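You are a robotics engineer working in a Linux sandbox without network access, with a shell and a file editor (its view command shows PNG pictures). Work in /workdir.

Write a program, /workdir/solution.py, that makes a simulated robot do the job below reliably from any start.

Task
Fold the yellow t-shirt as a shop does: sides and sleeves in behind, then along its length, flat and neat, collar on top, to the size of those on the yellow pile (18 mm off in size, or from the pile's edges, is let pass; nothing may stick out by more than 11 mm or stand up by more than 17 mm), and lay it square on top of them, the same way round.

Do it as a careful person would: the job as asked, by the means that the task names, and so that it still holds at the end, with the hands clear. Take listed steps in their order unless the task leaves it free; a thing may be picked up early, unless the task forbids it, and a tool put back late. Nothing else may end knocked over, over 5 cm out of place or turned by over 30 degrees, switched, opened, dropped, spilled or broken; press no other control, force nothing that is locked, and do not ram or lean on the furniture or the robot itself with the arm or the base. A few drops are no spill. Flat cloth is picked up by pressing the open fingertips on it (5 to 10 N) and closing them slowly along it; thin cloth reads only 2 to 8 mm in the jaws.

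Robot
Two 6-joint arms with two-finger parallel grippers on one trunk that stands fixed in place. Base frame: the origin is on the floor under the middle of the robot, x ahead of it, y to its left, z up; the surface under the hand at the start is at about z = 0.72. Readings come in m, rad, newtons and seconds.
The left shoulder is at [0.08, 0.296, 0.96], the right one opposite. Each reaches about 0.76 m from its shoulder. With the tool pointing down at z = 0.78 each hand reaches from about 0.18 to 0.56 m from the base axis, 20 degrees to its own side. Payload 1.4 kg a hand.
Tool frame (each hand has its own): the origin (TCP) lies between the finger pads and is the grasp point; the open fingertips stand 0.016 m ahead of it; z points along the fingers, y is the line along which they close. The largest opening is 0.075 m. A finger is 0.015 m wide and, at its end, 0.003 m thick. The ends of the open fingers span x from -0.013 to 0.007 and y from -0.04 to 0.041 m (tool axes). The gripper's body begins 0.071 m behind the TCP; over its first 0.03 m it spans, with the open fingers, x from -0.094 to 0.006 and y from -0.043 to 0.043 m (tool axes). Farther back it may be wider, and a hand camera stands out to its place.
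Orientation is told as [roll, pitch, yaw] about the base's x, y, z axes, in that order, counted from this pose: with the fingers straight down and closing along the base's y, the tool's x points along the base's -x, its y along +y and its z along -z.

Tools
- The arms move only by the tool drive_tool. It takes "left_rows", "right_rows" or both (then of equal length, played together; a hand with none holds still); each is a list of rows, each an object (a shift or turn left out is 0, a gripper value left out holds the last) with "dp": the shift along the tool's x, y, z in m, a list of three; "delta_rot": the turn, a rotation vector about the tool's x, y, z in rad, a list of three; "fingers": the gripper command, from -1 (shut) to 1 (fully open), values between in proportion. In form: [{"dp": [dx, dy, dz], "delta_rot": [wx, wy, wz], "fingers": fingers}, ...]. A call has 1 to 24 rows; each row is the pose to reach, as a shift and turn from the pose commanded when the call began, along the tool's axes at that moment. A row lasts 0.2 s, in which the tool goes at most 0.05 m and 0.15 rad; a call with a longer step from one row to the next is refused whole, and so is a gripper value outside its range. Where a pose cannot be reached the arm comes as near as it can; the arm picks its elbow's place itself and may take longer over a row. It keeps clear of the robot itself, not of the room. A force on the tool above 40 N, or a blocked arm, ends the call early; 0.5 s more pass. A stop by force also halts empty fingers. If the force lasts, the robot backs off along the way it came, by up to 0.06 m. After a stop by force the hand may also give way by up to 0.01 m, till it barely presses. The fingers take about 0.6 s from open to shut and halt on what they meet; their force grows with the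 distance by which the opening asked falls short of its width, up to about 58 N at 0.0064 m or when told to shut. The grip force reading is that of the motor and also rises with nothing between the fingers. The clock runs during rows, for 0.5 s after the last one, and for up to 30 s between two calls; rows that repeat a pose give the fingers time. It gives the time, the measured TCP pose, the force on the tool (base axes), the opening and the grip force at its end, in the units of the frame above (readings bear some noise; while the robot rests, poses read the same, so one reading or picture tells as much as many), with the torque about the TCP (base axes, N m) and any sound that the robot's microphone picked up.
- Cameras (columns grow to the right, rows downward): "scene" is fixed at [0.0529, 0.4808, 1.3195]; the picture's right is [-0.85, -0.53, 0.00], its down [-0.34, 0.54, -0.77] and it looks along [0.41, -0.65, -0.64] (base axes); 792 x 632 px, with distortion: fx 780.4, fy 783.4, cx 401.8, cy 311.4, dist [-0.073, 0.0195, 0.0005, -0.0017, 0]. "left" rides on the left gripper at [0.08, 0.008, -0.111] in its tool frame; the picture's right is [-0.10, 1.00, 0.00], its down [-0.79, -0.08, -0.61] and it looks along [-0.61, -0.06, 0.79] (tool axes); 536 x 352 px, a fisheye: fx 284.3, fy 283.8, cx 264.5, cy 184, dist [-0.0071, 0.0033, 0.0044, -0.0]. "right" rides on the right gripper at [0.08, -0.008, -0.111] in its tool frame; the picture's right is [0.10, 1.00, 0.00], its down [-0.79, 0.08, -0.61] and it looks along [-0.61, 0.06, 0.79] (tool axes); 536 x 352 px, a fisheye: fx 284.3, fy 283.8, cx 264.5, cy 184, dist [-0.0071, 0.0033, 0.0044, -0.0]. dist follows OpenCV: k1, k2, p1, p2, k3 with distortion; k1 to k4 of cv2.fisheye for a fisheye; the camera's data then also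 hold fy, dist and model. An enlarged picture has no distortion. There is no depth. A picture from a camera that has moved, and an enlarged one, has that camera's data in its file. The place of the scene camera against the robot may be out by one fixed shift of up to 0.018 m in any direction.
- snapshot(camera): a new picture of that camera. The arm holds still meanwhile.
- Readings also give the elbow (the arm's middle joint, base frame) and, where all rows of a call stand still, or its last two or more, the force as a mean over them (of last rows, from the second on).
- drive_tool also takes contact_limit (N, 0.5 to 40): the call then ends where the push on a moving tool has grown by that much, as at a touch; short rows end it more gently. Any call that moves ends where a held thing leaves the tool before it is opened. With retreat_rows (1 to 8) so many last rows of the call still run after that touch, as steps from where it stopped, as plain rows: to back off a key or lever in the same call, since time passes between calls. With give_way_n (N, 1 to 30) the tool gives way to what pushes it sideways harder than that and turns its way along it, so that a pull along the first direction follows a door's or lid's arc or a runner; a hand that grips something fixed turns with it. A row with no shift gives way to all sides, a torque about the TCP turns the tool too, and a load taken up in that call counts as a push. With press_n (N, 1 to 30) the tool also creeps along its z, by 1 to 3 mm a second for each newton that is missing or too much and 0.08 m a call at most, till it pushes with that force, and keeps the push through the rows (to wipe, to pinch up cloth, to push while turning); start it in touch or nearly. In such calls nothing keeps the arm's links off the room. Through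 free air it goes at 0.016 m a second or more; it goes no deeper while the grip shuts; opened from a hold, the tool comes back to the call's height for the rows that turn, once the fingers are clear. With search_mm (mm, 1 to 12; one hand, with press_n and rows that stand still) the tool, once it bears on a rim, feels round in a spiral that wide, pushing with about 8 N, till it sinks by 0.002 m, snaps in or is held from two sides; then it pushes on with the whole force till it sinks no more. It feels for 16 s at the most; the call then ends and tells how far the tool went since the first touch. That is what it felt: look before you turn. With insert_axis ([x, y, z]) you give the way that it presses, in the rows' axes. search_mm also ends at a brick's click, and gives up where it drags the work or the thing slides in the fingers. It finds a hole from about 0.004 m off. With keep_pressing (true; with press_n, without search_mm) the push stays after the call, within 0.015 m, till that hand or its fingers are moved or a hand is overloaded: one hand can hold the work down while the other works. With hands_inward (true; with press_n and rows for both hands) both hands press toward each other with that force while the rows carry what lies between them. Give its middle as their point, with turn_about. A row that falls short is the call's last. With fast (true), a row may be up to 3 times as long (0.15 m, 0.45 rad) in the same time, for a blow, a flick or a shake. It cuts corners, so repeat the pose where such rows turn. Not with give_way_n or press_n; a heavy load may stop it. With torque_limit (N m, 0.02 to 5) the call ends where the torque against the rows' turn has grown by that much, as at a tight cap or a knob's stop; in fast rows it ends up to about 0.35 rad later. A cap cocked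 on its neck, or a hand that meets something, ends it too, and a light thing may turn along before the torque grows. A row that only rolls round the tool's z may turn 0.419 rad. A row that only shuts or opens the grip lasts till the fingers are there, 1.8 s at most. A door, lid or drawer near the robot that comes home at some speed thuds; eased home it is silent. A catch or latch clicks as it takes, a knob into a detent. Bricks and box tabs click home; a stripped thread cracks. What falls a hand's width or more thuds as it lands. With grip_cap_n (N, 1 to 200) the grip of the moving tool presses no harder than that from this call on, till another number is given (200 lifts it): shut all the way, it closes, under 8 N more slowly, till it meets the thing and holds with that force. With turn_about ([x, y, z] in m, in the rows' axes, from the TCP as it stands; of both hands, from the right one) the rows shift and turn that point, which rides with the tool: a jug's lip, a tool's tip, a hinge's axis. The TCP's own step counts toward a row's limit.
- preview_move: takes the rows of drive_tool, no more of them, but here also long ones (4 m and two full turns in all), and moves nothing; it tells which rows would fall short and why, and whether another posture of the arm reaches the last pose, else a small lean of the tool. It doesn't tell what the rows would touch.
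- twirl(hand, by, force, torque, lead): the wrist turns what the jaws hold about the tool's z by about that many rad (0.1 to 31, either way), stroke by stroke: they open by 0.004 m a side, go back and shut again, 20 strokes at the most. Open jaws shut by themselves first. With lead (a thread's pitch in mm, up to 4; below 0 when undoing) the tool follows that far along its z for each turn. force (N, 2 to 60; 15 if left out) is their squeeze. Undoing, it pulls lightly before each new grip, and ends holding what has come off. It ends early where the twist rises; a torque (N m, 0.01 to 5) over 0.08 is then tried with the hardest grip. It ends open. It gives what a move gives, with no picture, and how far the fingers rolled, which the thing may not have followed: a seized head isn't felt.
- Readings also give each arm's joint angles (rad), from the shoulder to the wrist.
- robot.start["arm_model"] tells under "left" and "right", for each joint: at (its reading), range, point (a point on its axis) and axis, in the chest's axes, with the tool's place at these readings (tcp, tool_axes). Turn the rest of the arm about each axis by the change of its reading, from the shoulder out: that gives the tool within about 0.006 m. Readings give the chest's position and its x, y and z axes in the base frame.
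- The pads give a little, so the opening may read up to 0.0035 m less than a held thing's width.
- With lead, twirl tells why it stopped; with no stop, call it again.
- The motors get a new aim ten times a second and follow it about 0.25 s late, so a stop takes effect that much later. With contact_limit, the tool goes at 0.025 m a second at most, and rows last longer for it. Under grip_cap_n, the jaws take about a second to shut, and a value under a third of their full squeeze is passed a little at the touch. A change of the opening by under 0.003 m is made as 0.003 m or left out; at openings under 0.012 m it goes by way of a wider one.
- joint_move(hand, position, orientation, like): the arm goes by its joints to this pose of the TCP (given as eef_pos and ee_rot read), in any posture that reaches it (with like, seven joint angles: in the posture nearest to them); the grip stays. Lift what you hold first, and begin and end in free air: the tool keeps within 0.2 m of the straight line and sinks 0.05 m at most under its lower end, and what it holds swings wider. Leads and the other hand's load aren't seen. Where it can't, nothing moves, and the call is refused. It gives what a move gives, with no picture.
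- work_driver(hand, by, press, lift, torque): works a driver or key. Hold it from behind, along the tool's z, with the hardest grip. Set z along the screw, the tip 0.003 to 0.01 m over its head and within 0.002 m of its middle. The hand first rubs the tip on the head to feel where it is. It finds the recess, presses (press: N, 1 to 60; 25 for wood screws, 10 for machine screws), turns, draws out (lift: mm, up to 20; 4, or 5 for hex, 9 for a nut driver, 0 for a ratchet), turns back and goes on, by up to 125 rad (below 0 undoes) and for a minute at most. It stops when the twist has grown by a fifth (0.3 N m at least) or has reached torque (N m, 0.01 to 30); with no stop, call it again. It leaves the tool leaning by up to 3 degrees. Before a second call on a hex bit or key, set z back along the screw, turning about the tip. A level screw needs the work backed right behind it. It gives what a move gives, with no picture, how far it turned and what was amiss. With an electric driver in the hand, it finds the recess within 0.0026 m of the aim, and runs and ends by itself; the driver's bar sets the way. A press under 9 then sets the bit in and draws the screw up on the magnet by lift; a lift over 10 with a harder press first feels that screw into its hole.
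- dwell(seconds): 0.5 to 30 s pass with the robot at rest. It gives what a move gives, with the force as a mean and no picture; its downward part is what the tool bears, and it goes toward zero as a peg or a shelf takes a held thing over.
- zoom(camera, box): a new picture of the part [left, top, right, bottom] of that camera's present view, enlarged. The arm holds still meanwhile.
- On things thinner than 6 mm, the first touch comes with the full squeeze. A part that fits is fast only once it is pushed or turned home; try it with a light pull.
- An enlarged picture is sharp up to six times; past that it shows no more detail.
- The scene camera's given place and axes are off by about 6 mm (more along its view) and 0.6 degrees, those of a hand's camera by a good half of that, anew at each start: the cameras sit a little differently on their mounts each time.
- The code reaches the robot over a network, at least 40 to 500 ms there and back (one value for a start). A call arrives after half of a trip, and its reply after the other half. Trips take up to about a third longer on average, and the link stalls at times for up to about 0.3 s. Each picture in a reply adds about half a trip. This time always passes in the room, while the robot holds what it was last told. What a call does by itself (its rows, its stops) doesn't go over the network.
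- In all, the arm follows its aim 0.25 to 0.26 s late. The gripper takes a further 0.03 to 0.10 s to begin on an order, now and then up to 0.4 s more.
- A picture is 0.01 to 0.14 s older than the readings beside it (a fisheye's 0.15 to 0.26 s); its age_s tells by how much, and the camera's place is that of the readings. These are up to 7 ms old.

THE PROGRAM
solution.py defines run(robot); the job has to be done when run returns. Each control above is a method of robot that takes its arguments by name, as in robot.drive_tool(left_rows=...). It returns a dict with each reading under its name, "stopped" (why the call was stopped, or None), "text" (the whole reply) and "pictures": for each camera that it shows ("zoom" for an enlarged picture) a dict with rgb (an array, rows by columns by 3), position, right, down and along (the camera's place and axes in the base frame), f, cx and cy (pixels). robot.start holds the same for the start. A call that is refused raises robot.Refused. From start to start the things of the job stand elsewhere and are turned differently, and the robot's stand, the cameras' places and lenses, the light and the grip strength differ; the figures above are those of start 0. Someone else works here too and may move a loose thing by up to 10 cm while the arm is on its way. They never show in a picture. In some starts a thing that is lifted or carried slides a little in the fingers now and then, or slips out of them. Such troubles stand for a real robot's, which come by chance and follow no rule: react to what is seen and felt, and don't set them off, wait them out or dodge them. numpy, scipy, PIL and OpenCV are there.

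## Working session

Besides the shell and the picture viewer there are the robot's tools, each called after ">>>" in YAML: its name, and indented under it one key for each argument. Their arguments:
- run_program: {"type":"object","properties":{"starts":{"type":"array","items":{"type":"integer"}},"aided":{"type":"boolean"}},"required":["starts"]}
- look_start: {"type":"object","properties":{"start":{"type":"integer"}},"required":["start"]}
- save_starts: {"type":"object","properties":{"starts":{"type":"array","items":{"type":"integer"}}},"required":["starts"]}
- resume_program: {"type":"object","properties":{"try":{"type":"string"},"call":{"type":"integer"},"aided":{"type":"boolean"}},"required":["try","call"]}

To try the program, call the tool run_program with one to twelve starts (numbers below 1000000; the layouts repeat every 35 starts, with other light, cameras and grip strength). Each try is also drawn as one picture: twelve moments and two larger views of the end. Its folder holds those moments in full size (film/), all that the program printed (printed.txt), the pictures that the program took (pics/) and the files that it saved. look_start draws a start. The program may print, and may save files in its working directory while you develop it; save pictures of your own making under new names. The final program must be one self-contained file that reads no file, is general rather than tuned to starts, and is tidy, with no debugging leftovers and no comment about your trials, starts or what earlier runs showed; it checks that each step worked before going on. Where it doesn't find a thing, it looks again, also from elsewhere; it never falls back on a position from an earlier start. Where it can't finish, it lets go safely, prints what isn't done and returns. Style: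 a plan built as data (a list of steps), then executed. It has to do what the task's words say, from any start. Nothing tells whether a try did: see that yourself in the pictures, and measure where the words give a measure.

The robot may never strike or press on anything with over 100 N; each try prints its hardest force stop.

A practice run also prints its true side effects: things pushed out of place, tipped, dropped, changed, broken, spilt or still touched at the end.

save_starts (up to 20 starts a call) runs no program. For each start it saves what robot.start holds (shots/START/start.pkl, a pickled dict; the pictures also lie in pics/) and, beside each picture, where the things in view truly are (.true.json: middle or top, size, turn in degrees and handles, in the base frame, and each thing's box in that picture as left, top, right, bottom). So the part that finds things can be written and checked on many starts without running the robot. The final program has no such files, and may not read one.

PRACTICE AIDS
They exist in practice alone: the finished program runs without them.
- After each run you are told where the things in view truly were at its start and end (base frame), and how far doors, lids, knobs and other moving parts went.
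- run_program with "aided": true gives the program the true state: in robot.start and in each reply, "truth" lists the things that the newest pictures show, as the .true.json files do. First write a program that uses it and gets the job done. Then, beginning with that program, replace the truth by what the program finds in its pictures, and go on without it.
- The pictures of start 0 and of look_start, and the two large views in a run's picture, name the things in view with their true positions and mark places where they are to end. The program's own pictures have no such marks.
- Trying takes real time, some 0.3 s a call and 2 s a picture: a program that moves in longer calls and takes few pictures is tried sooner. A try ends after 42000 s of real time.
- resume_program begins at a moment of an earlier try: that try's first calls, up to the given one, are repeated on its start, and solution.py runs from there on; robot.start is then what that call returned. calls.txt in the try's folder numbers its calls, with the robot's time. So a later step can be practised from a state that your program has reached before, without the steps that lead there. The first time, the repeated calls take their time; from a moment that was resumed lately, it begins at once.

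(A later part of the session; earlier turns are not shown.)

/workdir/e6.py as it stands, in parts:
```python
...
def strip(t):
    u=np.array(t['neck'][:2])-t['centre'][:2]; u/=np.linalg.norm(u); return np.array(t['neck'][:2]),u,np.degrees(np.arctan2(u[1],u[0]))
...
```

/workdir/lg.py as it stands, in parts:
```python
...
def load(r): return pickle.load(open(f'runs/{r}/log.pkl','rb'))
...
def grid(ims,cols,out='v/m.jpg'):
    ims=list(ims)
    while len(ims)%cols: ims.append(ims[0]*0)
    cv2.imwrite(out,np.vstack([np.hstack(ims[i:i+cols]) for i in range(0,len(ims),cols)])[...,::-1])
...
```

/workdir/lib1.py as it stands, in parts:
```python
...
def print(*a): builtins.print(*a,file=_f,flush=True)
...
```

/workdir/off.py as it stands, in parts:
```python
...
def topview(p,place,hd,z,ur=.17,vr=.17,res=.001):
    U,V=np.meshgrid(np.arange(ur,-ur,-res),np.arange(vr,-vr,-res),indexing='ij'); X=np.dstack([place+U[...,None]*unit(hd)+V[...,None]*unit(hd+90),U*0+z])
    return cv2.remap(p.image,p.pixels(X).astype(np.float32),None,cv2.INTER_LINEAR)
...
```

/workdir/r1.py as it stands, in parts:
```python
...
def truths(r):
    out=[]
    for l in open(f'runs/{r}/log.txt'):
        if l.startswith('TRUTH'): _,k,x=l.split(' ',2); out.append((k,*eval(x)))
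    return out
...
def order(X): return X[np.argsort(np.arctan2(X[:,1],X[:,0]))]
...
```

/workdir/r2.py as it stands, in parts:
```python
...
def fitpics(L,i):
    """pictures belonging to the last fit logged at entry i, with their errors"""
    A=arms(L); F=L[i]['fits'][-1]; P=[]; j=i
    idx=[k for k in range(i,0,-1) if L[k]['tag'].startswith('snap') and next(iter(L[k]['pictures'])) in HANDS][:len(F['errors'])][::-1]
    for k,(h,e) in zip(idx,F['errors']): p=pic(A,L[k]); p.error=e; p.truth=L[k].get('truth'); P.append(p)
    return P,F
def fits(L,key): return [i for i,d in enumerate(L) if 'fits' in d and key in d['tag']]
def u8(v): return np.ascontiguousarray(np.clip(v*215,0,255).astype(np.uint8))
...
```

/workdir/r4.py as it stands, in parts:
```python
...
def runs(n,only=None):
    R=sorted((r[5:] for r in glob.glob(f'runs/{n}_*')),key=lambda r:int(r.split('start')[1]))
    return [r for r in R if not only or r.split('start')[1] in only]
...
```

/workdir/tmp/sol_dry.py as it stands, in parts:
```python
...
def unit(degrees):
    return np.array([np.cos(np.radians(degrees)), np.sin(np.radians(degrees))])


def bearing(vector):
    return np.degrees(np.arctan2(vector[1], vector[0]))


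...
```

>>> run_program:
  starts: [5,3,4,26,7,13,16,30,9,29,34,8]
  aided: true

```text
start 5: the program ran to its end; ended at 200 s after 139 calls; force stops 0; side effects: ht pile was pushed out of place; picture: runs/023_start5/film.png
truly, at the start (base frame, m): yellow t-shirt middle [0.42, -0.006, 0.722], its own corners (two of the hem, then the upper outer ends) [[0.163, 0.18, 0.722], [0.158, -0.185, 0.723], [0.543, -0.282, 0.723], [0.551, 0.266, 0.723]], the middle of its top edge [0.644, -0.01, 0.722], 100% lying open; folded yellow t-shirt middle [0.328, -0.399, 0.772], turned -76.0 degrees; folded yellow t-shirt middle [0.34, -0.393, 0.751], turned -75.0 degrees; folded yellow t-shirt middle [0.333, -0.389, 0.73], turned -78.0 degrees; red tape gun middle [0.364, 0.464, 0.749], turned 10.0 degrees
truly, at the end (base frame, m): yellow t-shirt middle [0.365, -0.218, 0.791], its own corners (two of the hem, then the upper outer ends) [[0.5, -0.16, 0.793], [0.496, -0.276, 0.792], [0.312, -0.328, 0.758], [0.3, -0.159, 0.794]], the middle of its top edge [0.481, -0.239, 0.795], 30% lying open; folded yellow t-shirt middle [0.396, -0.221, 0.772], turned -90.0 degrees; folded yellow t-shirt middle [0.407, -0.222, 0.751], turned -89.0 degrees; folded yellow t-shirt middle [0.399, -0.219, 0.73], turned -91.0 degrees; red tape gun middle [0.364, 0.464, 0.749], turned 10.0 degrees

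start 3: the program ran to its end; ended at 209 s after 154 calls; force stops 1, the hardest at 40 N; side effects: ht pile was pushed out of place; picture: runs/023_start3/film.png
truly, at the start (base frame, m): yellow t-shirt middle [0.506, -0.073, 0.722], its own corners (two of the hem, then the upper outer ends) [[0.275, 0.144, 0.722], [0.223, -0.217, 0.723], [0.593, -0.363, 0.723], [0.67, 0.18, 0.723]], the middle of its top edge [0.728, -0.105, 0.722], 100% lying open; folded yellow t-shirt middle [0.475, -0.548, 0.772], turned -88.0 degrees; folded yellow t-shirt middle [0.488, -0.547, 0.751], turned -87.0 degrees; folded yellow t-shirt middle [0.479, -0.544, 0.73], turned -90.0 degrees; red tape gun middle [0.414, 0.364, 0.749], turned 10.0 degrees
truly, at the end (base frame, m): yellow t-shirt middle [0.361, -0.22, 0.785], its own corners (two of the hem, then the upper outer ends) [[0.48, -0.167, 0.784], [0.333, -0.121, 0.725], [0.307, -0.377, 0.732], [0.374, -0.137, 0.754]], the middle of its top edge [0.49, -0.274, 0.784], 31% lying open; folded yellow t-shirt middle [0.404, -0.258, 0.772], turned -81.0 degrees; folded yellow t-shirt middle [0.417, -0.253, 0.751], turned -80.0 degrees; red tape gun middle [0.414, 0.364, 0.749], turned 10.0 degrees; folded yellow t-shirt middle [0.41, -0.249, 0.73], turned -82.0 degrees; brown carton right bottom flap middle [0.308, 0.595, 0.724], turned to -0.0 degrees (shut 90.0, open 0.0); brown carton right wall middle [0.39, 0.595, 0.724], turned to 2.0 degrees (shut 90.0, open 0.0); brown carton back bottom flap middle [0.304, 0.63, 0.731], turned to 0.0 degrees (shut 90.0, open 0.0); brown carton back wall middle [0.39, 0.63, 0.731], turned to 178.0 degrees (shut 90.0, open 0.0); brown carton right top flap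 middle [0.473, 0.595, 0.724], turned to -0.0 degrees (shut 90.0, open 0.0); brown carton back top flap middle [0.477, 0.63, 0.731], turned to 0.0 degrees (shut 90.0, open 0.0)
truly, parts that move: brown carton right wall turns from 90 (shut) to 0 (open) degrees: 2 at the start, 2 to 2 on the way, 2 at the end; brown carton right bottom flap turns from 90 (shut) to 0 (open) degrees: -0 at the start, -0 to -0 on the way, -0 at the end; brown carton right top flap turns from 90 (shut) to 0 (open) degrees: -0 at the start, -0 to -0 on the way, -0 at the end; brown carton back top flap turns from 90 (shut) to 0 (open) degrees: 0 at the start, 0 to 0 on the way, 0 at the end; brown carton back wall turns from 90 (shut) to 0 (open) degrees: 178 at the start, 178 to 178 on the way, 178 at the end; brown carton back bottom flap turns from 90 (shut) to 0 (open) degrees: 0 at the start, 0 to 0 on the way, 0 at the end

start 4: the program ran to its end; ended at 208 s after 154 calls; force stops 1, the hardest at 40 N; side effects: ht pile was pushed out of place; picture: runs/023_start4/film.png
truly, at the start (base frame, m): yellow t-shirt middle [0.434, 0.064, 0.722], its own corners (two of the hem, then the upper outer ends) [[0.173, 0.245, 0.722], [0.175, -0.12, 0.723], [0.562, -0.21, 0.723], [0.559, 0.339, 0.723]], the middle of its top edge [0.658, 0.065, 0.722], 100% lying open; folded yellow t-shirt middle [0.31, -0.403, 0.772], turned -90.0 degrees; red tape gun middle [0.364, 0.464, 0.749], turned 10.0 degrees; folded yellow t-shirt middle [0.321, -0.404, 0.751], turned -89.0 degrees; folded yellow t-shirt middle [0.313, -0.4, 0.73], turned -92.0 degrees
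truly, at the end (base frame, m): yellow t-shirt middle [0.358, -0.247, 0.795], its own corners (two of the hem, then the upper outer ends) [[0.472, -0.207, 0.788], [0.495, -0.278, 0.792], [0.329, -0.36, 0.775], [0.299, -0.167, 0.796]], the middle of its top edge [0.472, -0.242, 0.789], 29% lying open; folded yellow t-shirt middle [0.391, -0.237, 0.772], turned -92.0 degrees; folded yellow t-shirt middle [0.401, -0.239, 0.751], turned -90.0 degrees; folded yellow t-shirt middle [0.394, -0.236, 0.73], turned -93.0 degrees; red tape gun middle [0.364, 0.464, 0.749], turned 10.0 degrees
truly, parts that move: brown carton right top flap turns from 90 (shut) to 0 (open) degrees: -0 at the start, -0 to -0 on the way, -0 at the end; brown carton right wall turns from 90 (shut) to 0 (open) degrees: 2 at the start, 2 to 2 on the way, 2 at the end

start 26: the program ran to its end; ended at 228 s after 122 calls; force stops 1, the hardest at 40 N; side effects: none; picture: runs/023_start26/film.png
truly, at the start (base frame, m): yellow t-shirt middle [0.481, 0.152, 0.722], its own corners (two of the hem, then the upper outer ends) [[0.219, 0.331, 0.722], [0.224, -0.034, 0.723], [0.612, -0.12, 0.723], [0.604, 0.428, 0.723]], the middle of its top edge [0.705, 0.155, 0.722], 100% lying open; folded yellow t-shirt middle [0.483, -0.343, 0.772], turned -86.0 degrees; folded yellow t-shirt middle [0.496, -0.34, 0.751], turned -85.0 degrees; folded yellow t-shirt middle [0.489, -0.337, 0.73], turned -88.0 degrees; red tape gun middle [0.414, 0.564, 0.749], turned 10.0 degrees
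truly, at the end (base frame, m): yellow t-shirt middle [0.512, 0.067, 0.731], its own corners (two of the hem, then the upper outer ends) [[0.502, 0.131, 0.721], [0.502, 0.045, 0.721], [0.597, 0.114, 0.721], [0.591, 0.018, 0.725]], the middle of its top edge [0.681, 0.036, 0.722], 33% lying open; folded yellow t-shirt middle [0.483, -0.343, 0.772], turned -86.0 degrees; folded yellow t-shirt middle [0.496, -0.34, 0.751], turned -85.0 degrees; folded yellow t-shirt middle [0.489, -0.337, 0.73], turned -88.0 degrees
truly, parts that move: brown carton right top flap turns from 90 (shut) to 0 (open) degrees: -0 at the start, -0 to -0 on the way, -0 at the end
Not done: fold the shirt along its length (the left hand does not hold the cloth).
Not done: draw the pile within reach.
Not done: lay the shirt on the pile.

start 7: the program ran to its end; ended at 185 s after 138 calls; force stops 0; side effects: ht pile was pushed out of place; picture: runs/023_start7/film.png
truly, at the start (base frame, m): yellow t-shirt middle [0.52, 0.118, 0.722], its own corners (two of the hem, then the upper outer ends) [[0.272, 0.316, 0.722], [0.25, -0.048, 0.723], [0.63, -0.163, 0.722], [0.663, 0.385, 0.723]], the middle of its top edge [0.744, 0.105, 0.722], 100% lying open; folded yellow t-shirt middle [0.405, -0.291, 0.772], turned -96.0 degrees; folded yellow t-shirt middle [0.414, -0.297, 0.751], turned -95.0 degrees; folded yellow t-shirt middle [0.408, -0.293, 0.73], turned -98.0 degrees; red tape gun middle [0.414, 0.564, 0.749], turned 10.0 degrees
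truly, at the end (base frame, m): yellow t-shirt middle [0.364, -0.196, 0.793], its own corners (two of the hem, then the upper outer ends) [[0.501, -0.159, 0.79], [0.325, -0.068, 0.722], [0.397, -0.33, 0.778], [0.323, -0.138, 0.807]], the middle of its top edge [0.494, -0.235, 0.784], 30% lying open; folded yellow t-shirt middle [0.398, -0.229, 0.772], turned -87.0 degrees; folded yellow t-shirt middle [0.404, -0.224, 0.73], turned -88.0 degrees; red tape gun middle [0.414, 0.564, 0.749], turned 10.0 degrees
truly, parts that move: brown carton right top flap turns from 90 (shut) to 0 (open) degrees: -0 at the start, -0 to -0 on the way, -0 at the end

start 13: the program ran to its end; ended at 193 s after 139 calls; force stops 0; side effects: ht pile was pushed out of place; picture: runs/023_start13/film.png
truly, at the start (base frame, m): yellow t-shirt middle [0.471, -0.071, 0.722], its own corners (two of the hem, then the upper outer ends) [[0.222, 0.126, 0.722], [0.202, -0.239, 0.723], [0.583, -0.352, 0.723], [0.612, 0.196, 0.723]], the middle of its top edge [0.695, -0.083, 0.722], 100% lying open; folded yellow t-shirt middle [0.343, -0.514, 0.772], turned -76.0 degrees; folded yellow t-shirt middle [0.355, -0.508, 0.751], turned -75.0 degrees; folded yellow t-shirt middle [0.348, -0.504, 0.73], turned -77.0 degrees; red tape gun middle [0.364, 0.364, 0.749], turned 10.0 degrees
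truly, at the end (base frame, m): yellow t-shirt middle [0.364, -0.249, 0.792], its own corners (two of the hem, then the upper outer ends) [[0.504, -0.168, 0.789], [0.489, -0.287, 0.792], [0.291, -0.34, 0.739], [0.322, -0.135, 0.777]], the middle of its top edge [0.482, -0.265, 0.789], 31% lying open; folded yellow t-shirt middle [0.379, -0.237, 0.772], turned -90.0 degrees; red tape gun middle [0.364, 0.364, 0.749], turned 10.0 degrees; folded yellow t-shirt middle [0.39, -0.239, 0.751], turned -89.0 degrees; folded yellow t-shirt middle [0.382, -0.236, 0.73], turned -92.0 degrees; brown carton right wall middle [0.34, 0.595, 0.724], turned to 2.0 degrees (shut 90.0, open 0.0); brown carton right top flap middle [0.423, 0.595, 0.724], turned to -0.0 degrees (shut 90.0, open 0.0); brown carton back wall middle [0.34, 0.63, 0.731], turned to 178.0 degrees (shut 90.0, open 0.0); brown carton back top flap middle [0.427, 0.63, 0.731], turned to 0.0 degrees (shut 90.0, open 0.0)
truly, parts that move: brown carton right bottom flap turns from 90 (shut) to 0 (open) degrees: -0 at the start, -0 to -0 on the way, -0 at the end; brown carton back top flap turns from 90 (shut) to 0 (open) degrees: 0 at the start, 0 to 0 on the way, 0 at the end; brown carton right wall turns from 90 (shut) to 0 (open) degrees: 2 at the start, 2 to 2 on the way, 2 at the end; brown carton right top flap turns from 90 (shut) to 0 (open) degrees: -0 at the start, -0 to -0 on the way, -0 at the end; brown carton back wall turns from 90 (shut) to 0 (open) degrees: 178 at the start, 178 to 178 on the way, 178 at the end; brown carton back bottom flap turns from 90 (shut) to 0 (open) degrees: 0 at the start, 0 to 0 on the way, 0 at the end

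start 16: the program ran to its end; ended at 177 s after 120 calls; force stops 0; side effects: ht pile was pushed out of place; picture: runs/023_start16/film.png
truly, at the start (base frame, m): yellow t-shirt middle [0.458, 0.095, 0.722], its own corners (two of the hem, then the upper outer ends) [[0.199, 0.278, 0.722], [0.198, -0.087, 0.723], [0.584, -0.18, 0.722], [0.585, 0.369, 0.723]], the middle of its top edge [0.682, 0.095, 0.722], 100% lying open; folded yellow t-shirt middle [0.355, -0.312, 0.772], turned -74.0 degrees; folded yellow t-shirt middle [0.367, -0.307, 0.751], turned -73.0 degrees; folded yellow t-shirt middle [0.36, -0.302, 0.73], turned -75.0 degrees; red tape gun middle [0.364, 0.564, 0.749], turned 10.0 degrees
truly, at the end (base frame, m): yellow t-shirt middle [0.349, 0.066, 0.735], its own corners (two of the hem, then the upper outer ends) [[0.323, 0.094, 0.722], [0.31, 0.037, 0.721], [0.4, 0.112, 0.729], [0.41, 0.03, 0.729]], the middle of its top edge [0.482, 0.043, 0.722], 27% lying open; folded yellow t-shirt middle [0.368, -0.262, 0.772], turned -86.0 degrees; folded yellow t-shirt middle [0.381, -0.259, 0.751], turned -85.0 degrees; folded yellow t-shirt middle [0.375, -0.256, 0.73], turned -87.0 degrees; red tape gun middle [0.364, 0.564, 0.749], turned 10.0 degrees
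Not done: lay the shirt on the pile (the left hand does not hold the cloth).

start 30: the program ran to its end; ended at 179 s after 110 calls; force stops 0; side effects: ht pile was pushed out of place; picture: runs/023_start30/film.png
truly, at the start (base frame, m): yellow t-shirt middle [0.475, -0.042, 0.722], its own corners (two of the hem, then the upper outer ends) [[0.227, 0.157, 0.722], [0.204, -0.207, 0.723], [0.584, -0.324, 0.723], [0.619, 0.224, 0.723]], the middle of its top edge [0.699, -0.056, 0.722], 100% lying open; folded yellow t-shirt middle [0.396, -0.445, 0.772], turned -106.0 degrees; folded yellow t-shirt middle [0.404, -0.456, 0.751], turned -105.0 degrees; folded yellow t-shirt middle [0.4, -0.447, 0.73], turned -107.0 degrees
truly, at the end (base frame, m): yellow t-shirt middle [0.33, -0.223, 0.779], its own corners (two of the hem, then the upper outer ends) [[0.254, -0.153, 0.722], [0.316, -0.109, 0.722], [0.348, -0.317, 0.783], [0.324, -0.17, 0.793]], the middle of its top edge [0.47, -0.265, 0.784], 34% lying open; folded yellow t-shirt middle [0.392, -0.256, 0.772], turned -91.0 degrees; folded yellow t-shirt middle [0.403, -0.258, 0.751], turned -90.0 degrees; folded yellow t-shirt middle [0.395, -0.255, 0.73], turned -92.0 degrees; red tape gun middle [0.414, 0.414, 0.749], turned 10.0 degrees; brown carton right bottom flap middle [0.308, 0.645, 0.724], turned to -0.0 degrees (shut 90.0, open 0.0); brown carton right wall middle [0.39, 0.645, 0.724], turned to 2.0 degrees (shut 90.0, open 0.0)
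truly, parts that move: brown carton right top flap turns from 90 (shut) to 0 (open) degrees: -0 at the start, -0 to -0 on the way, -0 at the end; brown carton right wall turns from 90 (shut) to 0 (open) degrees: 2 at the start, 2 to 2 on the way, 2 at the end; brown carton right bottom flap turns from 90 (shut) to 0 (open) degrees: -0 at the start, -0 to -0 on the way, -0 at the end; brown carton back wall turns from 90 (shut) to 0 (open) degrees: 178 at the start, 178 to 178 on the way, 178 at the end

start 9: the program ran to its end; ended at 154 s after 110 calls; force stops 0; side effects: ht pile was pushed out of place; picture: runs/023_start9/film.png
truly, at the start (base frame, m): yellow t-shirt middle [0.504, 0.095, 0.722], its own corners (two of the hem, then the upper outer ends) [[0.235, 0.264, 0.722], [0.255, -0.101, 0.723], [0.645, -0.172, 0.722], [0.616, 0.376, 0.722]], the middle of its top edge [0.728, 0.108, 0.722], 100% lying open; red tape gun middle [0.414, 0.514, 0.749], turned 10.0 degrees
truly, at the end (base frame, m): yellow t-shirt middle [0.372, -0.277, 0.798], its own corners (two of the hem, then the upper outer ends) [[0.308, -0.181, 0.774], [0.438, -0.353, 0.783], [0.373, -0.299, 0.786], [0.343, -0.199, 0.792]], the middle of its top edge [0.473, -0.258, 0.784], 27% lying open; folded yellow t-shirt middle [0.41, -0.263, 0.772], turned -80.0 degrees; folded yellow t-shirt middle [0.422, -0.258, 0.751], turned -79.0 degrees; folded yellow t-shirt middle [0.416, -0.253, 0.73], turned -82.0 degrees; red tape gun middle [0.414, 0.514, 0.749], turned 10.0 degrees
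truly, parts that move: brown carton right top flap turns from 90 (shut) to 0 (open) degrees: -0 at the start, -0 to -0 on the way, -0 at the end

start 29: the program ran to its end; ended at 157 s after 110 calls; force stops 0; side effects: ht pile was pushed out of place; picture: runs/023_start29/film.png
truly, at the start (base frame, m): yellow t-shirt middle [0.428, 0.082, 0.722], its own corners (two of the hem, then the upper outer ends) [[0.158, 0.249, 0.722], [0.18, -0.115, 0.723], [0.571, -0.184, 0.723], [0.538, 0.364, 0.723]], the middle of its top edge [0.652, 0.096, 0.722], 100% lying open; red tape gun middle [0.364, 0.514, 0.749], turned 10.0 degrees
truly, at the end (base frame, m): yellow t-shirt middle [0.396, -0.283, 0.796], its own corners (two of the hem, then the upper outer ends) [[0.422, -0.204, 0.783], [0.459, -0.34, 0.784], [0.446, -0.247, 0.789], [0.461, -0.297, 0.798]], the middle of its top edge [0.504, -0.274, 0.784], 27% lying open; folded yellow t-shirt middle [0.4, -0.282, 0.772], turned -83.0 degrees; folded yellow t-shirt middle [0.412, -0.277, 0.751], turned -82.0 degrees; folded yellow t-shirt middle [0.406, -0.274, 0.73], turned -85.0 degrees; red tape gun middle [0.364, 0.514, 0.749], turned 10.0 degrees

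start 34: the program ran to its end; ended at 143 s after 96 calls; force stops 0; side effects: ht pile was pushed out of place; ht tee is still touched; picture: runs/023_start34/film.png
truly, at the start (base frame, m): yellow t-shirt middle [0.439, 0.097, 0.722], its own corners (two of the hem, then the upper outer ends) [[0.173, 0.27, 0.722], [0.187, -0.095, 0.723], [0.576, -0.172, 0.723], [0.555, 0.376, 0.723]], the middle of its top edge [0.663, 0.106, 0.722], 100% lying open; folded yellow t-shirt middle [0.316, -0.333, 0.772], turned -96.0 degrees; red tape gun middle [0.364, 0.514, 0.749], turned 10.0 degrees; folded yellow t-shirt middle [0.324, -0.34, 0.751], turned -95.0 degrees; folded yellow t-shirt middle [0.319, -0.336, 0.73], turned -98.0 degrees
truly, at the end (base frame, m): yellow t-shirt middle [0.259, -0.094, 0.867], its own corners (two of the hem, then the upper outer ends) [[0.313, -0.041, 0.869], [0.315, -0.029, 0.722], [0.312, -0.179, 0.844], [0.306, -0.095, 0.838]], the middle of its top edge [0.349, -0.117, 0.907], 18% lying open; folded yellow t-shirt middle [0.378, -0.272, 0.772], turned -103.0 degrees; folded yellow t-shirt middle [0.386, -0.285, 0.751], turned -102.0 degrees; folded yellow t-shirt middle [0.381, -0.276, 0.73], turned -105.0 degrees
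truly, parts that move: brown carton right top flap turns from 90 (shut) to 0 (open) degrees: -0 at the start, -0 to -0 on the way, -0 at the end; brown carton right wall turns from 90 (shut) to 0 (open) degrees: 2 at the start, 2 to 2 on the way, 2 at the end
Not done: lay the shirt on the pile (the left hand does not get where it should).

start 8: the program ran to its end; ended at 192 s after 140 calls; force stops 2, the hardest at 40 N; side effects: ht pile was pushed out of place; picture: runs/023_start8/film.png
truly, at the start (base frame, m): yellow t-shirt middle [0.539, 0.093, 0.722], its own corners (two of the hem, then the upper outer ends) [[0.281, 0.278, 0.722], [0.277, -0.087, 0.723], [0.663, -0.183, 0.723], [0.669, 0.366, 0.723]], the middle of its top edge [0.763, 0.09, 0.722], 100% lying open; folded yellow t-shirt middle [0.352, -0.369, 0.772], turned -87.0 degrees; folded yellow t-shirt middle [0.365, -0.366, 0.751], turned -86.0 degrees; folded yellow t-shirt middle [0.358, -0.363, 0.73], turned -88.0 degrees; red tape gun middle [0.414, 0.514, 0.749], turned 10.0 degrees
truly, at the end (base frame, m): yellow t-shirt middle [0.373, -0.267, 0.797], its own corners (two of the hem, then the upper outer ends) [[0.412, -0.176, 0.783], [0.421, -0.309, 0.784], [0.418, -0.222, 0.801], [0.428, -0.296, 0.815]], the middle of its top edge [0.463, -0.282, 0.784], 26% lying open; folded yellow t-shirt middle [0.387, -0.257, 0.772], turned -94.0 degrees; folded yellow t-shirt middle [0.395, -0.262, 0.751], turned -92.0 degrees; folded yellow t-shirt middle [0.389, -0.258, 0.73], turned -95.0 degrees; red tape gun middle [0.414, 0.514, 0.749], turned 10.0 degrees
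truly, parts that move: brown carton right top flap turns from 90 (shut) to 0 (open) degrees: -0 at the start, -0 to -0 on the way, -0 at the end
```

```bash
cd /workdir && cat r7.py && cat r8.py && cat r4.py && cat src/x_extra.py && cat src/z_dev.py && ls runs/023_start5 runs/023_start5/pics | head -150
```

```text
"""python r7.py RUN : numbers and top views of the packet as laid"""
from r4 import *
ims=[]
for r in runs(sys.argv[1],sys.argv[2:]):
    L=load(r); v=eval(open(f'runs/{r}/log.txt').readline()[4:]); T=truths(r)
    P=[d for d in L if d['tag']=='fold_onto_pile/take/pinch']
    print(r[9:],{k[-5:]:(x[0][0] if k=='LAY' else x) for k,x in v.items() if k!='FOLD_TILTS'},'jaws',[(round(d['left_opening']*1e3,1),round(d['right_opening']*1e3,1)) for d in P],[l.strip()[8:60] for l in open(f'runs/{r}/log.txt') if l.startswith('TROUBLE')][:3])
    for k,t,pl in T:
        if t and k=='turn_strip':
            nk=np.array(t['neck'][:2]); c=np.array(t['own_corners'])[:2,:2].mean(0); h=bearing(nk-c); o=nk-unit(h)*.2435
            print('    strip',f(order(loc(t['corners'],o,h))),'own',f(loc(t['own_corners'],o,h)),t['top_z'])
        if t and pl and k=='fold_onto_pile':
            o,h=np.array(pl[-1][0][:2]),pl[-1][1]
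            print('    laid ',f(order(loc(t['corners'],o,h))),'own',f(loc(t['own_corners']+[t['neck']],o,h),.782),t['top_z'],t['lies_open'],'pile',[int(x*1e3) for x in loc([p[0] for p in pl],o,h)[:2,0]],round(h))
            I=fits(L,'shirt_is_on_pile')
            if I:
                P,F=fitpics(L,I[0]); im=u8(topview(P[0],F['place'],F['heading'],.795,.168,.168,.0012))[:280,:280]; cv2.rectangle(im,(140-89,140-102),(140+89,140+102),(0,0,255),1); ims.append(lab(im,f"{r[9:]} {t['top_z']}"))
grid(ims,6)
"""python r8.py RUN step starts : the shirt's own corners in the hands' frame at each picture of a step"""
from r4 import *
for r in runs(sys.argv[1],sys.argv[3:]):
    L=load(r); print(r[9:]); l=rt=None; last=None
    for i,d in enumerate(L):
        l=d.get('left_tip',l); rt=d.get('right_tip',rt)
        t=next((x for x in d.get('truth') or [] if 'neck' in x),None)
        if t and d['tag'].startswith('snap') and sys.argv[2] in d['tag']+L[i-1]['tag'] and 'own_corners' in t:
            o=(l+rt)/2; h=bearing(l-rt)-90; s=f(loc(t['own_corners']+[t['neck']],o[:2],h),o[2])
            if s!=last: print('  %3d %5.1f'%(i,d['clock']),'z%4d dz%3d'%((o[2]-.72)*1e3,(l[2]-rt[2])*1e3),s)
            last=s
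"""python r4.py RUN tag,tag,... [starts] : merged top views at the first fit with that tag"""
from r2 import *
def merged(P,place,hd,z,ur,vr,res):
    V=[topview(p,place,hd,z,ur,vr,res) for p in P]; M=[(v.min(2)>.08)*(v.max(2)>.3)*1.+1e-3 for v in V]
    return u8(sum(v*m[...,None] for v,m in zip(V,M))/sum(M)[...,None])
def runs(n,only=None):
    R=sorted((r[5:] for r in glob.glob(f'runs/{n}_*')),key=lambda r:int(r.split('start')[1]))
    return [r for r in R if not only or r.split('start')[1] in only]
if __name__=='__main__':
  ims=[]; tags=sys.argv[2].split(',')
  for tag in tags:
   for r in runs(sys.argv[1],sys.argv[3:]):
    L=load(r); I=fits(L,tag); im=np.zeros((280,270,3),np.uint8)
    if I:
        P,F=fitpics(L,I[0]); im=merged(P,F['place'],F['heading'],.727,.28,.27,.002)[:280,:270]; lab(im,f"{r[9:]} {F['agree']:.2f}")
    ims.append(im)
  grid(ims,6)
def EXTRA():
    d0 = Spy.drive_tool
    def drive_tool(s, **a):
        r = d0(s, **a); tag = _LOG[-1]['tag']
        if any(k in tag for k in SCENE_AFTER): s.snapshot('scene'); _LOG[-1]['after'] = tag
        if any(k in tag for k in HAND_AFTER):
            for h in HANDS: s.snapshot(h); _LOG[-1]['after'] = tag
        return r
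    Spy.drive_tool = drive_tool
SCENE_AFTER = ('lay_on_pile/carry', 'roll_collar_over/carry', 'push_pile/follow')
HAND_AFTER = ('lay_on_pile/carry', 'take_by_sides/follow', 'put_down', 'roll_collar_over/carry')


# ================================================================ development only
import builtins, inspect, pickle, time, traceback
_LOG, _TXT, _T0 = [], open('log.txt', 'w'), time.time()
def note(*a): builtins.print(*a, file=_TXT, flush=True)
def _where():
    f, names = inspect.currentframe(), []
    while f:
        if f.f_code.co_name in ('carry_out', 'run', '_run'): break
        names.append(f.f_code.co_name); f = f.f_back
    return '/'.join(n for n in reversed(names) if n not in ('_where', 'drive_tool', 'snapshot', 'drive', '<listcomp>', '<dictcomp>', '_rec', '_fit', 'dwell', 'check'))
_JOB = []
class Spy:
    def __init__(s, robot): s.r, s.start, s.Refused, s.last = robot, robot.start, robot.Refused, robot.start; _LOG.append({**robot.start, 'tag': 'start'})
    def _rec(s, r, kind, **k): _LOG.append({**s.last, **r, 'tag': kind + _where(), **k}); return r
    def drive_tool(s, **a):
        r = s.last = s._rec(s.r.drive_tool(**a), '', args=a); n = len(a.get('left_rows') or a.get('right_rows'))
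        note(len(_LOG) - 1, _LOG[-1]['tag'], n, f"t={r['clock']:.1f} real={time.time()-_T0:.0f}", r['stopped'] or '')
        for h in HANDS:
            if h + '_rows' in a and _JOB:
                arm = _JOB[0].hands.arms[h]; arm.read(r); _LOG[-1][h + '_tip'] = arm.tip(); _LOG[-1][h + '_aim'] = arm.pose
                note('     ', h[0], np.round(arm.tip(), 4), 'off', np.round((arm.tip() - arm.pose[:3]) * 1e3, 1), 'F', r[h + '_force'], r[h + '_opening'])
        for l in r['text'].split('\n'):
            if 'reach' in l or 'sound' in l or 'left the' in l or 'leant' in l: note('    >>', l)
        return r
    def dwell(s, **a): r = s.last = s._rec(s.r.dwell(**a), 'dwell '); return r
    def snapshot(s, camera): return s._rec(s.r.snapshot(camera=camera), 'snap ')
_fit0 = fit
def fit(pictures, guess, *a, **k):
    t0 = time.process_time(); t = _fit0(pictures, guess, *a, **k); name = next(n for n, v in globals().items() if v is t.shape)
    _LOG[-1].setdefault('fits', []).append(dict(shape=name, place=t.place, heading=t.heading, warp=t.warp, n=t.edge_count, agree=t.agreement, errors=[(p.arm.hand, p.error) for p in pictures]))
    note('  FIT', len(_LOG) - 1, name, np.round(t.place, 4), round(t.heading, 1), np.round(t.warp.ravel() * 1e3).astype(int), t.edge_count, round(t.agreement, 2), f'cpu {time.process_time()-t0:.2f}')
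    return t
def mark(job, name, cams=('scene',)):
    T = []
    for c in cams: T += job.hands.robot.snapshot(camera=c).get('truth') or []; _LOG[-1]['mark'] = name
    sh = next((t for t in T if 'neck' in t), None); pl = sorted({str(t): t for t in T if t['name'].startswith('folded')}.values(), key=lambda t: t['centre'][2])
    if T: note('TRUTH', name, repr((sh, [(t['centre'], t['yaw'] + 90) for t in pl])))
_A0 = Arm.aims
def _aims(s, poses):
    out = _A0(s, poses); e = [np.degrees(np.linalg.norm(rotvec(R @ tool_axes(*p[3:]).T))) for p, (_, R) in zip(poses, out)]
    if max(e) > 9: k = int(np.argmax(e)); note('  ORI', s.hand, _where(), round(e[k]), np.round(poses[k], 2))
    return out
Arm.aims = _aims
_J0 = Job.__init__
def _init(s, robot): _J0(s, robot); _JOB.append(s)
Job.__init__ = _init
_T1 = Trouble.__init__
def _ti(s, *a): _T1(s, *a); note('TROUBLE', *a)
Trouble.__init__ = _ti
def _marked(step):
    def check(job):
        try: step.check(job)
        finally: mark(job, step.action.__name__)
    return step._replace(check=check)
_run = run
def run(robot):
    global PLAN
    key = next((tuple(np.round(t['centre'][:2], 3)) for t in robot.start.get('truth') or [] if 'neck' in t), None)
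    v = VAR.get(key, VAR.get(None, {})); note('VAR', v); globals().update(v)
    if 'EXTRA' in globals(): EXTRA()
    PLAN = [_marked(s) for s in PLAN]
    try: _run(Spy(robot))
    except Exception: builtins.print(traceback.format_exc()[-600:]); note(traceback.format_exc())
    finally: pickle.dump(_LOG, open('log.pkl', 'wb'))
runs/023_start5:
calls.txt
film
film.png
log.pkl
log.txt
pics
printed.txt
solution.py

runs/023_start5/pics:
000_left.json
000_left.png
000_right.json
000_right.png
000_scene.json
000_scene.png
002_left.json
002_left.png
003_right.json
003_right.png
006_left.json
006_left.png
007_right.json
007_right.png
009_right.json
009_right.png
010_scene.json
010_scene.png
012_left.json
012_left.png
013_right.json
013_right.png
022_left.json
022_left.png
024_right.json
024_right.png
025_scene.json
025_scene.png
027_left.json
027_left.png
028_right.json
028_right.png
031_left.json
031_left.png
032_right.json
032_right.png
045_left.json
045_left.png
046_right.json
046_right.png
047_scene.json
047_scene.png
058_left.json
058_left.png
059_right.json
059_right.png
060_scene.json
060_scene.png
062_left.json
062_left.png
063_right.json
063_right.png
066_left.json
066_left.png
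067_right.json
067_right.png
078_left.json
078_left.png
079_right.json
079_right.png
080_scene.json
080_scene.png
082_left.json
082_left.png
083_right.json
083_right.png
086_left.json
086_left.png
087_right.json
087_right.png
092_left.json
092_left.png
093_right.json
093_right.png
095_scene.json
095_scene.png
096_left.json
096_left.png
097_right.json
097_right.png
099_scene.json
099_scene.png
100_left.json
100_left.png
101_right.json
101_right.png
103_scene.json
103_scene.png
104_left.json
104_left.png
105_right.json
105_right.png
107_left.json
107_left.png
108_right.json
108_right.png
110_left.json
110_left.png
111_right.json
111_right.png
112_scene.json
112_scene.png
114_right.json
114_right.png
123_right.json
123_right.png
124_scene.json
124_scene.png
126_left.json
126_left.png
127_right.json
127_right.png
129_left.json
129_left.png
130_right.json
130_right.png
135_left.json
135_left.png
136_right.json
136_right.png
139_scene.json
139_scene.png
140_left.json
140_left.png
141_right.json
141_right.png
143_scene.json
143_scene.png
144_left.json
144_left.png
145_right.json
145_right.png
147_scene.json
147_scene.png
148_left.json
148_left.png
149_right.json
149_right.png
151_scene.json
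```

View /workdir/runs/023_start5/film.png

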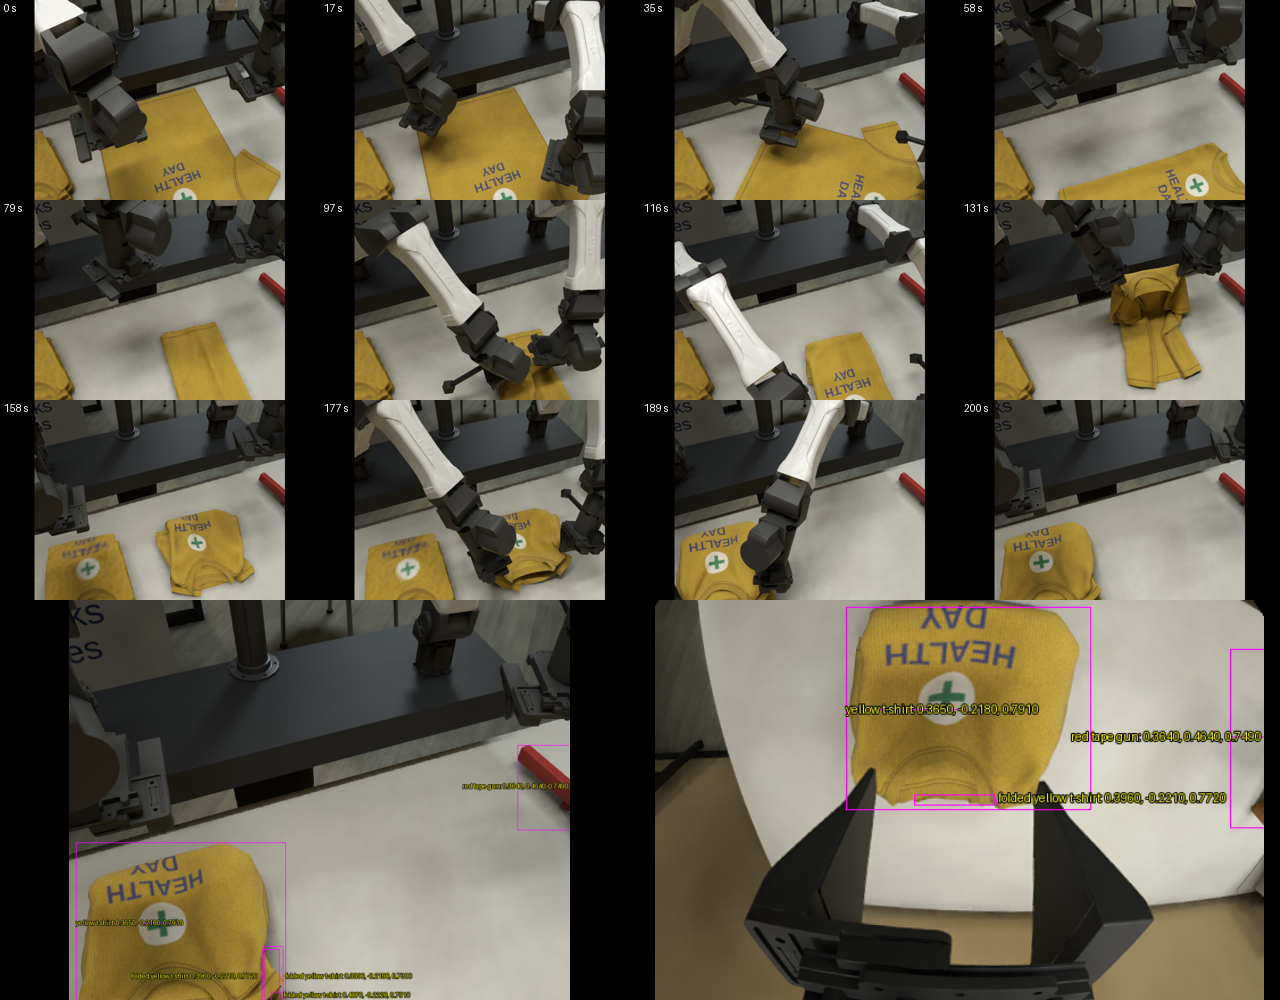

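```bash
cd /workdir && cat > r7.py <<'EOF'
"""python r7.py RUN : numbers and top views of the packet as laid"""
from r4 import *
ims=[]
for r in runs(sys.argv[1],sys.argv[2:]):
    L=load(r); v=eval(open(f'runs/{r}/log.txt').readline()[4:]); T=truths(r)
    P=[d for d in L if d['tag'].endswith('take_by_sides/follow')]
    print(r[9:],{k[-5:]:x for k,x in v.items() if k not in('FOLD_TILTS','SIDE_PINCHES','STRIP_PLACE')},'jaws',[(round(d['left_opening']*1e3,1),round(d['right_opening']*1e3,1)) for d in P],[l.strip()[8:60] for l in open(f'runs/{r}/log.txt') if l.startswith('TROUBLE')][:3])
    for k,t,pl in T:
        if t and k in('turn_strip','fold_in_half'):
            nk=np.array(t['neck'][:2]); c=np.array(t['centre'][:2]); h=bearing(nk-c) if k=='turn_strip' else h; o=nk-unit(h)*(.2435 if k=='turn_strip' else .12)
            print('   ',k[-5:],f(order(loc(t['corners'],o,h))),'own',f(loc(t['own_corners'],o,h)),t['top_z'])
        if t and pl and k=='lay_on_pile':
            o,h=np.array(pl[-1][0][:2]),pl[-1][1]
            print('    laid ',f(order(loc(t['corners'],o,h))),'own',f(loc(t['own_corners']+[t['neck']],o,h),.782),t['top_z'],t['lies_open'],'pile',[int(x*1e3) for x in loc([p[0] for p in pl],o,h)[:2,0]],round(h))
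            I=fits(L,'shirt_is_on_pile')
            if I:
                P,F=fitpics(L,I[0]); im=u8(topview(P[0],o,h,.795,.168,.168,.0012))[:280,:280]; cv2.rectangle(im,(140-89,140-102),(140+89,140+102),(0,0,255),1); ims.append(lab(im,f"{r[9:]} {t['top_z']}"))
grid(ims,6)
EOF
python r7.py 023
```

```text
3 {'FFING': True, '_GRIP': (0.05, 8, 35, 0.03)} jaws [(2.7, 2.4), (2.7, 2.4), (2.7, 2.4), (22.6, 32.4), (22.6, 32.4), (22.6, 32.4), (6.9, 2.5), (6.9, 2.5), (6.9, 2.5)] ['a move was stopped: stopped in row 6 (right hand): t']
    strip (-233  -89) ( 232 -111) ( 230  109) (-226  101) own (-227   33) (-228  -19) ( 142   13) ( 154  -29) 0.742
    _half ( -88 -117) ( 109  -99) (  90  126) ( -58  160) own ( 107   78) ( 111  -44) ( -43 -122) ( -53  131) 0.772
    laid  (-124 -101) (  54 -105) (  87   92) ( -96  158) own (  89   77   2) ( -48  146 -57) (-114 -102 -50) ( -10  124 -28) (  82  -29   2) 0.824 0.31 pile [7, 13] 9
4 {'FFING': True, '_GRIP': (0.05, 8, 48, 0.03)} jaws [(3.1, 3.1), (3.1, 3.1), (3.1, 3.1), (45.9, 45.6), (45.9, 45.6), (45.9, 45.6), (4.8, 6.1), (4.8, 6.1), (4.8, 6.1)] ['a move was stopped: stopped in row 4 (right hand): t']
    strip (-233  -76) ( 231 -112) ( 228  108) (-227   93) own (-228   27) (-222    1) ( 146   18) ( 156  -44) 0.744
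    _half ( -75  -90) ( 117  -99) ( 114  108) ( -77  140) own ( 127   41) ( 134  -45) ( -53  -82) ( -48  100) 0.767
    laid  (-102 -140) (  89 -104) (  59   84) (-134  105) own (  79   32   6) ( 105  -37  10) ( -57 -125  -7) ( -94   66  14) (  81   -2   7) 0.825 0.29 pile [2, 10] -2
5 {'FFING': True, '_GRIP': (0.05, 8, 20, 0.03)} jaws [(3.2, 3.1), (3.2, 3.1), (3.2, 3.1), (6.0, 4.6), (6.0, 4.6), (6.0, 4.6)] []
    strip (-223  -96) ( 244  -93) ( 225   99) (-232   82) own (-232   15) (-225   -5) ( 153   60) ( 155  -50) 0.741
    _half ( -65 -104) ( 119 -105) ( 121  135) ( -66  164) own ( 140   85) ( 141  -54) ( -54 -108) ( -57   71) 0.769
    laid  (-127  -91) (  72 -117) (  83  114) (-113  116) own ( 103   61  11) (  99  -55  10) ( -84 -107 -24) ( -96   61  12) (  84  -17  13) 0.828 0.3 pile [3, 10] 0
7 {'FFING': True, '_GRIP': (0.05, 8, 35, 0.04)} jaws [(3.0, 3.3), (3.0, 3.3), (3.0, 3.3), (5.2, 4.1), (5.2, 4.1), (5.2, 4.1)] []
    strip (-235  -85) ( 230 -113) ( 233  100) (-225   98) own (-228   31) (-226   -9) ( 161   38) ( 155  -33) 0.744
    _half ( -61 -127) ( 113  -95) ( 124  137) ( -59  152) own ( 141   83) ( 127  -78) ( -49 -121) ( -39  100) 0.772
    laid  ( -81  -80) (  80 -108) ( 101   97) ( -98  159) own ( 106   64   8) ( -64  164 -60) (  -6 -100  -4) ( -70   94  25) (  95  -11   2) 0.833 0.3 pile [6, 0] 3
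8 {'FFING': False, 'EIGHT': 0.145, '_GRIP': (0.088, 8, 48, 0.04)} jaws [(66.2, 56.0), (66.2, 56.0), (66.2, 56.0), (56.2, 56.2), (56.2, 56.2), (56.2, 56.2), (7.0, 6.2), (7.0, 6.2), (7.0, 6.2)] ['a move was stopped: stopped in row 4 (left hand): th', 'a move was stopped: stopped in row 4 (left hand): th']
    strip (-234 -107) ( 241  -94) ( 229  100) (-232   91) own (-234   33) (-234  -28) ( 140   61) ( 153  -49) 0.743
    _half (-103  -94) ( 117 -102) (  99  120) (-116   95) own ( -13   56) (  -7  -10) (  37   51) (  51  -30) 0.759
    laid  ( -99 -122) ( 102 -111) (  68  109) (-130   72) own (  19   82   1) (  37  -49   2) (  28   37  19) (  43  -36  32) (  77  -19   2) 0.824 0.26 pile [2, 8] -4
9 {'FFING': False, 'EIGHT': 0.145, '_GRIP': (0.088, 8, 48, 0.03)} jaws [(3.5, 5.3), (3.5, 5.3), (3.5, 5.3)] []
    strip (-235 -101) ( 234 -102) ( 229  105) (-228   95) own (-234   35) (-234  -24) ( 150   59) ( 151  -53) 0.74
    _half (-110  -94) ( 111 -104) ( 111  110) (-101  105) own ( -32   42) (  -9  -22) (  34   40) (  43  -36) 0.762
    laid  (-124 -119) (  76 -101) (  53  108) (-131  110) own ( -86   98  -8) (  11  -93   1) ( -42  -29   4) ( -54   74  10) (  62   -6   2) 0.826 0.27 pile [7, 12] 10
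13 {'FFING': True, '_GRIP': (0.05, 8, 48, 0.04)} jaws [(3.6, 2.9), (3.6, 2.9), (3.6, 2.9), (7.4, 6.7), (7.4, 6.7), (7.4, 6.7)] []
    strip (-233 -102) ( 234 -103) ( 231   99) (-226   87) own (-230   27) (-231  -24) ( 153   53) ( 151  -39) 0.742
    _half ( -67 -135) ( 114  -92) ( 118  142) ( -93  110) own ( 131  110) ( 128  -26) ( -63 -103) ( -57  115) 0.773
    laid  (-103 -140) (  81 -113) ( 112  108) (-101   98) own ( 125   68   7) ( 109  -49  10) ( -88 -103 -43) ( -56  101  -5) ( 102  -28   7) 0.828 0.31 pile [3, 11] 0
16 {'FFING': False, 'EIGHT': 0.145, '_GRIP': (0.088, 8, 20, 0.03)} jaws [(0.0, 4.2), (0.0, 4.2), (0.0, 4.2), (0.0, 1.2), (0.0, 1.2), (0.0, 1.2), (0.0, 1.8), (0.0, 1.8), (0.0, 1.8)] ['the left hand does not hold the cloth', 'the left hand does not hold the cloth', 'the left hand does not hold the cloth']
    strip (-230 -114) ( 243  -84) ( 229  101) (-229   80) own (-227    9) (-237  -46) ( 138   80) ( 158  -48) 0.741
    _half (-101  -88) ( 109 -103) ( 100  125) (-111  100) own ( -30   36) ( -41  -21) (  36   57) (  52  -21) 0.76
26 {'FFING': True, '_GRIP': (0.05, 8, 20, 0.04)} jaws [(1.9, 1.7), (1.9, 1.7), (1.9, 1.7), (16.0, 16.8), (16.0, 16.8), (16.0, 16.8), (1.7, 1.9), (1.7, 1.9), (1.7, 1.9)] ["the shirt's left side is out of reach", 'the left hand does not hold the cloth', 'a move was stopped: stopped in row 7 (right hand): t']
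    strip (-229  -95) ( 238  -97) ( 229  102) (-229   87) own (-230   15) (-225   -7) ( 149   56) ( 155  -39) 0.742
29 {'FFING': False, 'EIGHT': 0.145, '_GRIP': (0.088, 8, 20, 0.04)} jaws [(6.6, 5.0), (6.6, 5.0), (6.6, 5.0)] []
    strip (-233 -105) ( 233 -102) ( 234   99) (-224  100) own (-229   36) (-234  -40) ( 151   53) ( 149  -49) 0.741
    _half (-105 -106) ( 110 -114) ( 105  110) (-104   98) own (  -7   24) (   2  -46) (  44   27) (  46  -33) 0.763
    laid  ( -97 -113) (  98 -112) (  93  119) (-108   92) own (  31   74   1) (  51  -64   2) (  49   29   7) (  58  -22  16) ( 104   -4   2) 0.826 0.27 pile [6, 12] 7
30 {'FFING': False, 'EIGHT': 0.145, '_GRIP': (0.088, 8, 35, 0.03)} jaws [(3.4, 3.7), (3.4, 3.7), (3.4, 3.7)] []
    strip (-234 -106) ( 235 -101) ( 229  104) (-230   97) own (-232   39) (-235  -39) ( 133   37) ( 153  -42) 0.743
    _half (-106 -101) ( 117 -103) (  97  120) (-111   98) own ( -21   33) ( -18  -37) (  26   33) (  51  -23) 0.76
    laid  (-107  -70) (  82 -124) (  61  107) (-220  137) own (-139  100 -60) ( -78  145 -60) ( -42  -61   1) ( -69   84  11) (  78   -7   2) 0.813 0.34 pile [2, 11] -1
34 {'FFING': False, 'EIGHT': 0.145, '_GRIP': (0.088, 8, 35, 0.04)} jaws [(7.2, 3.6), (7.2, 3.6), (7.2, 3.6)] ['the left hand does not get where it should', 'the left hand does not get where it should']
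    strip (-238  -85) ( 224 -121) ( 236  101) (-222  122) own (-231   58) (-228  -18) ( 158   20) ( 150  -34) 0.742
    _half (-128 -109) ( 100 -132) ( 111  102) (-112   98) own ( -24   23) ( -32  -42) (  42   -1) (  33  -42) 0.756
```

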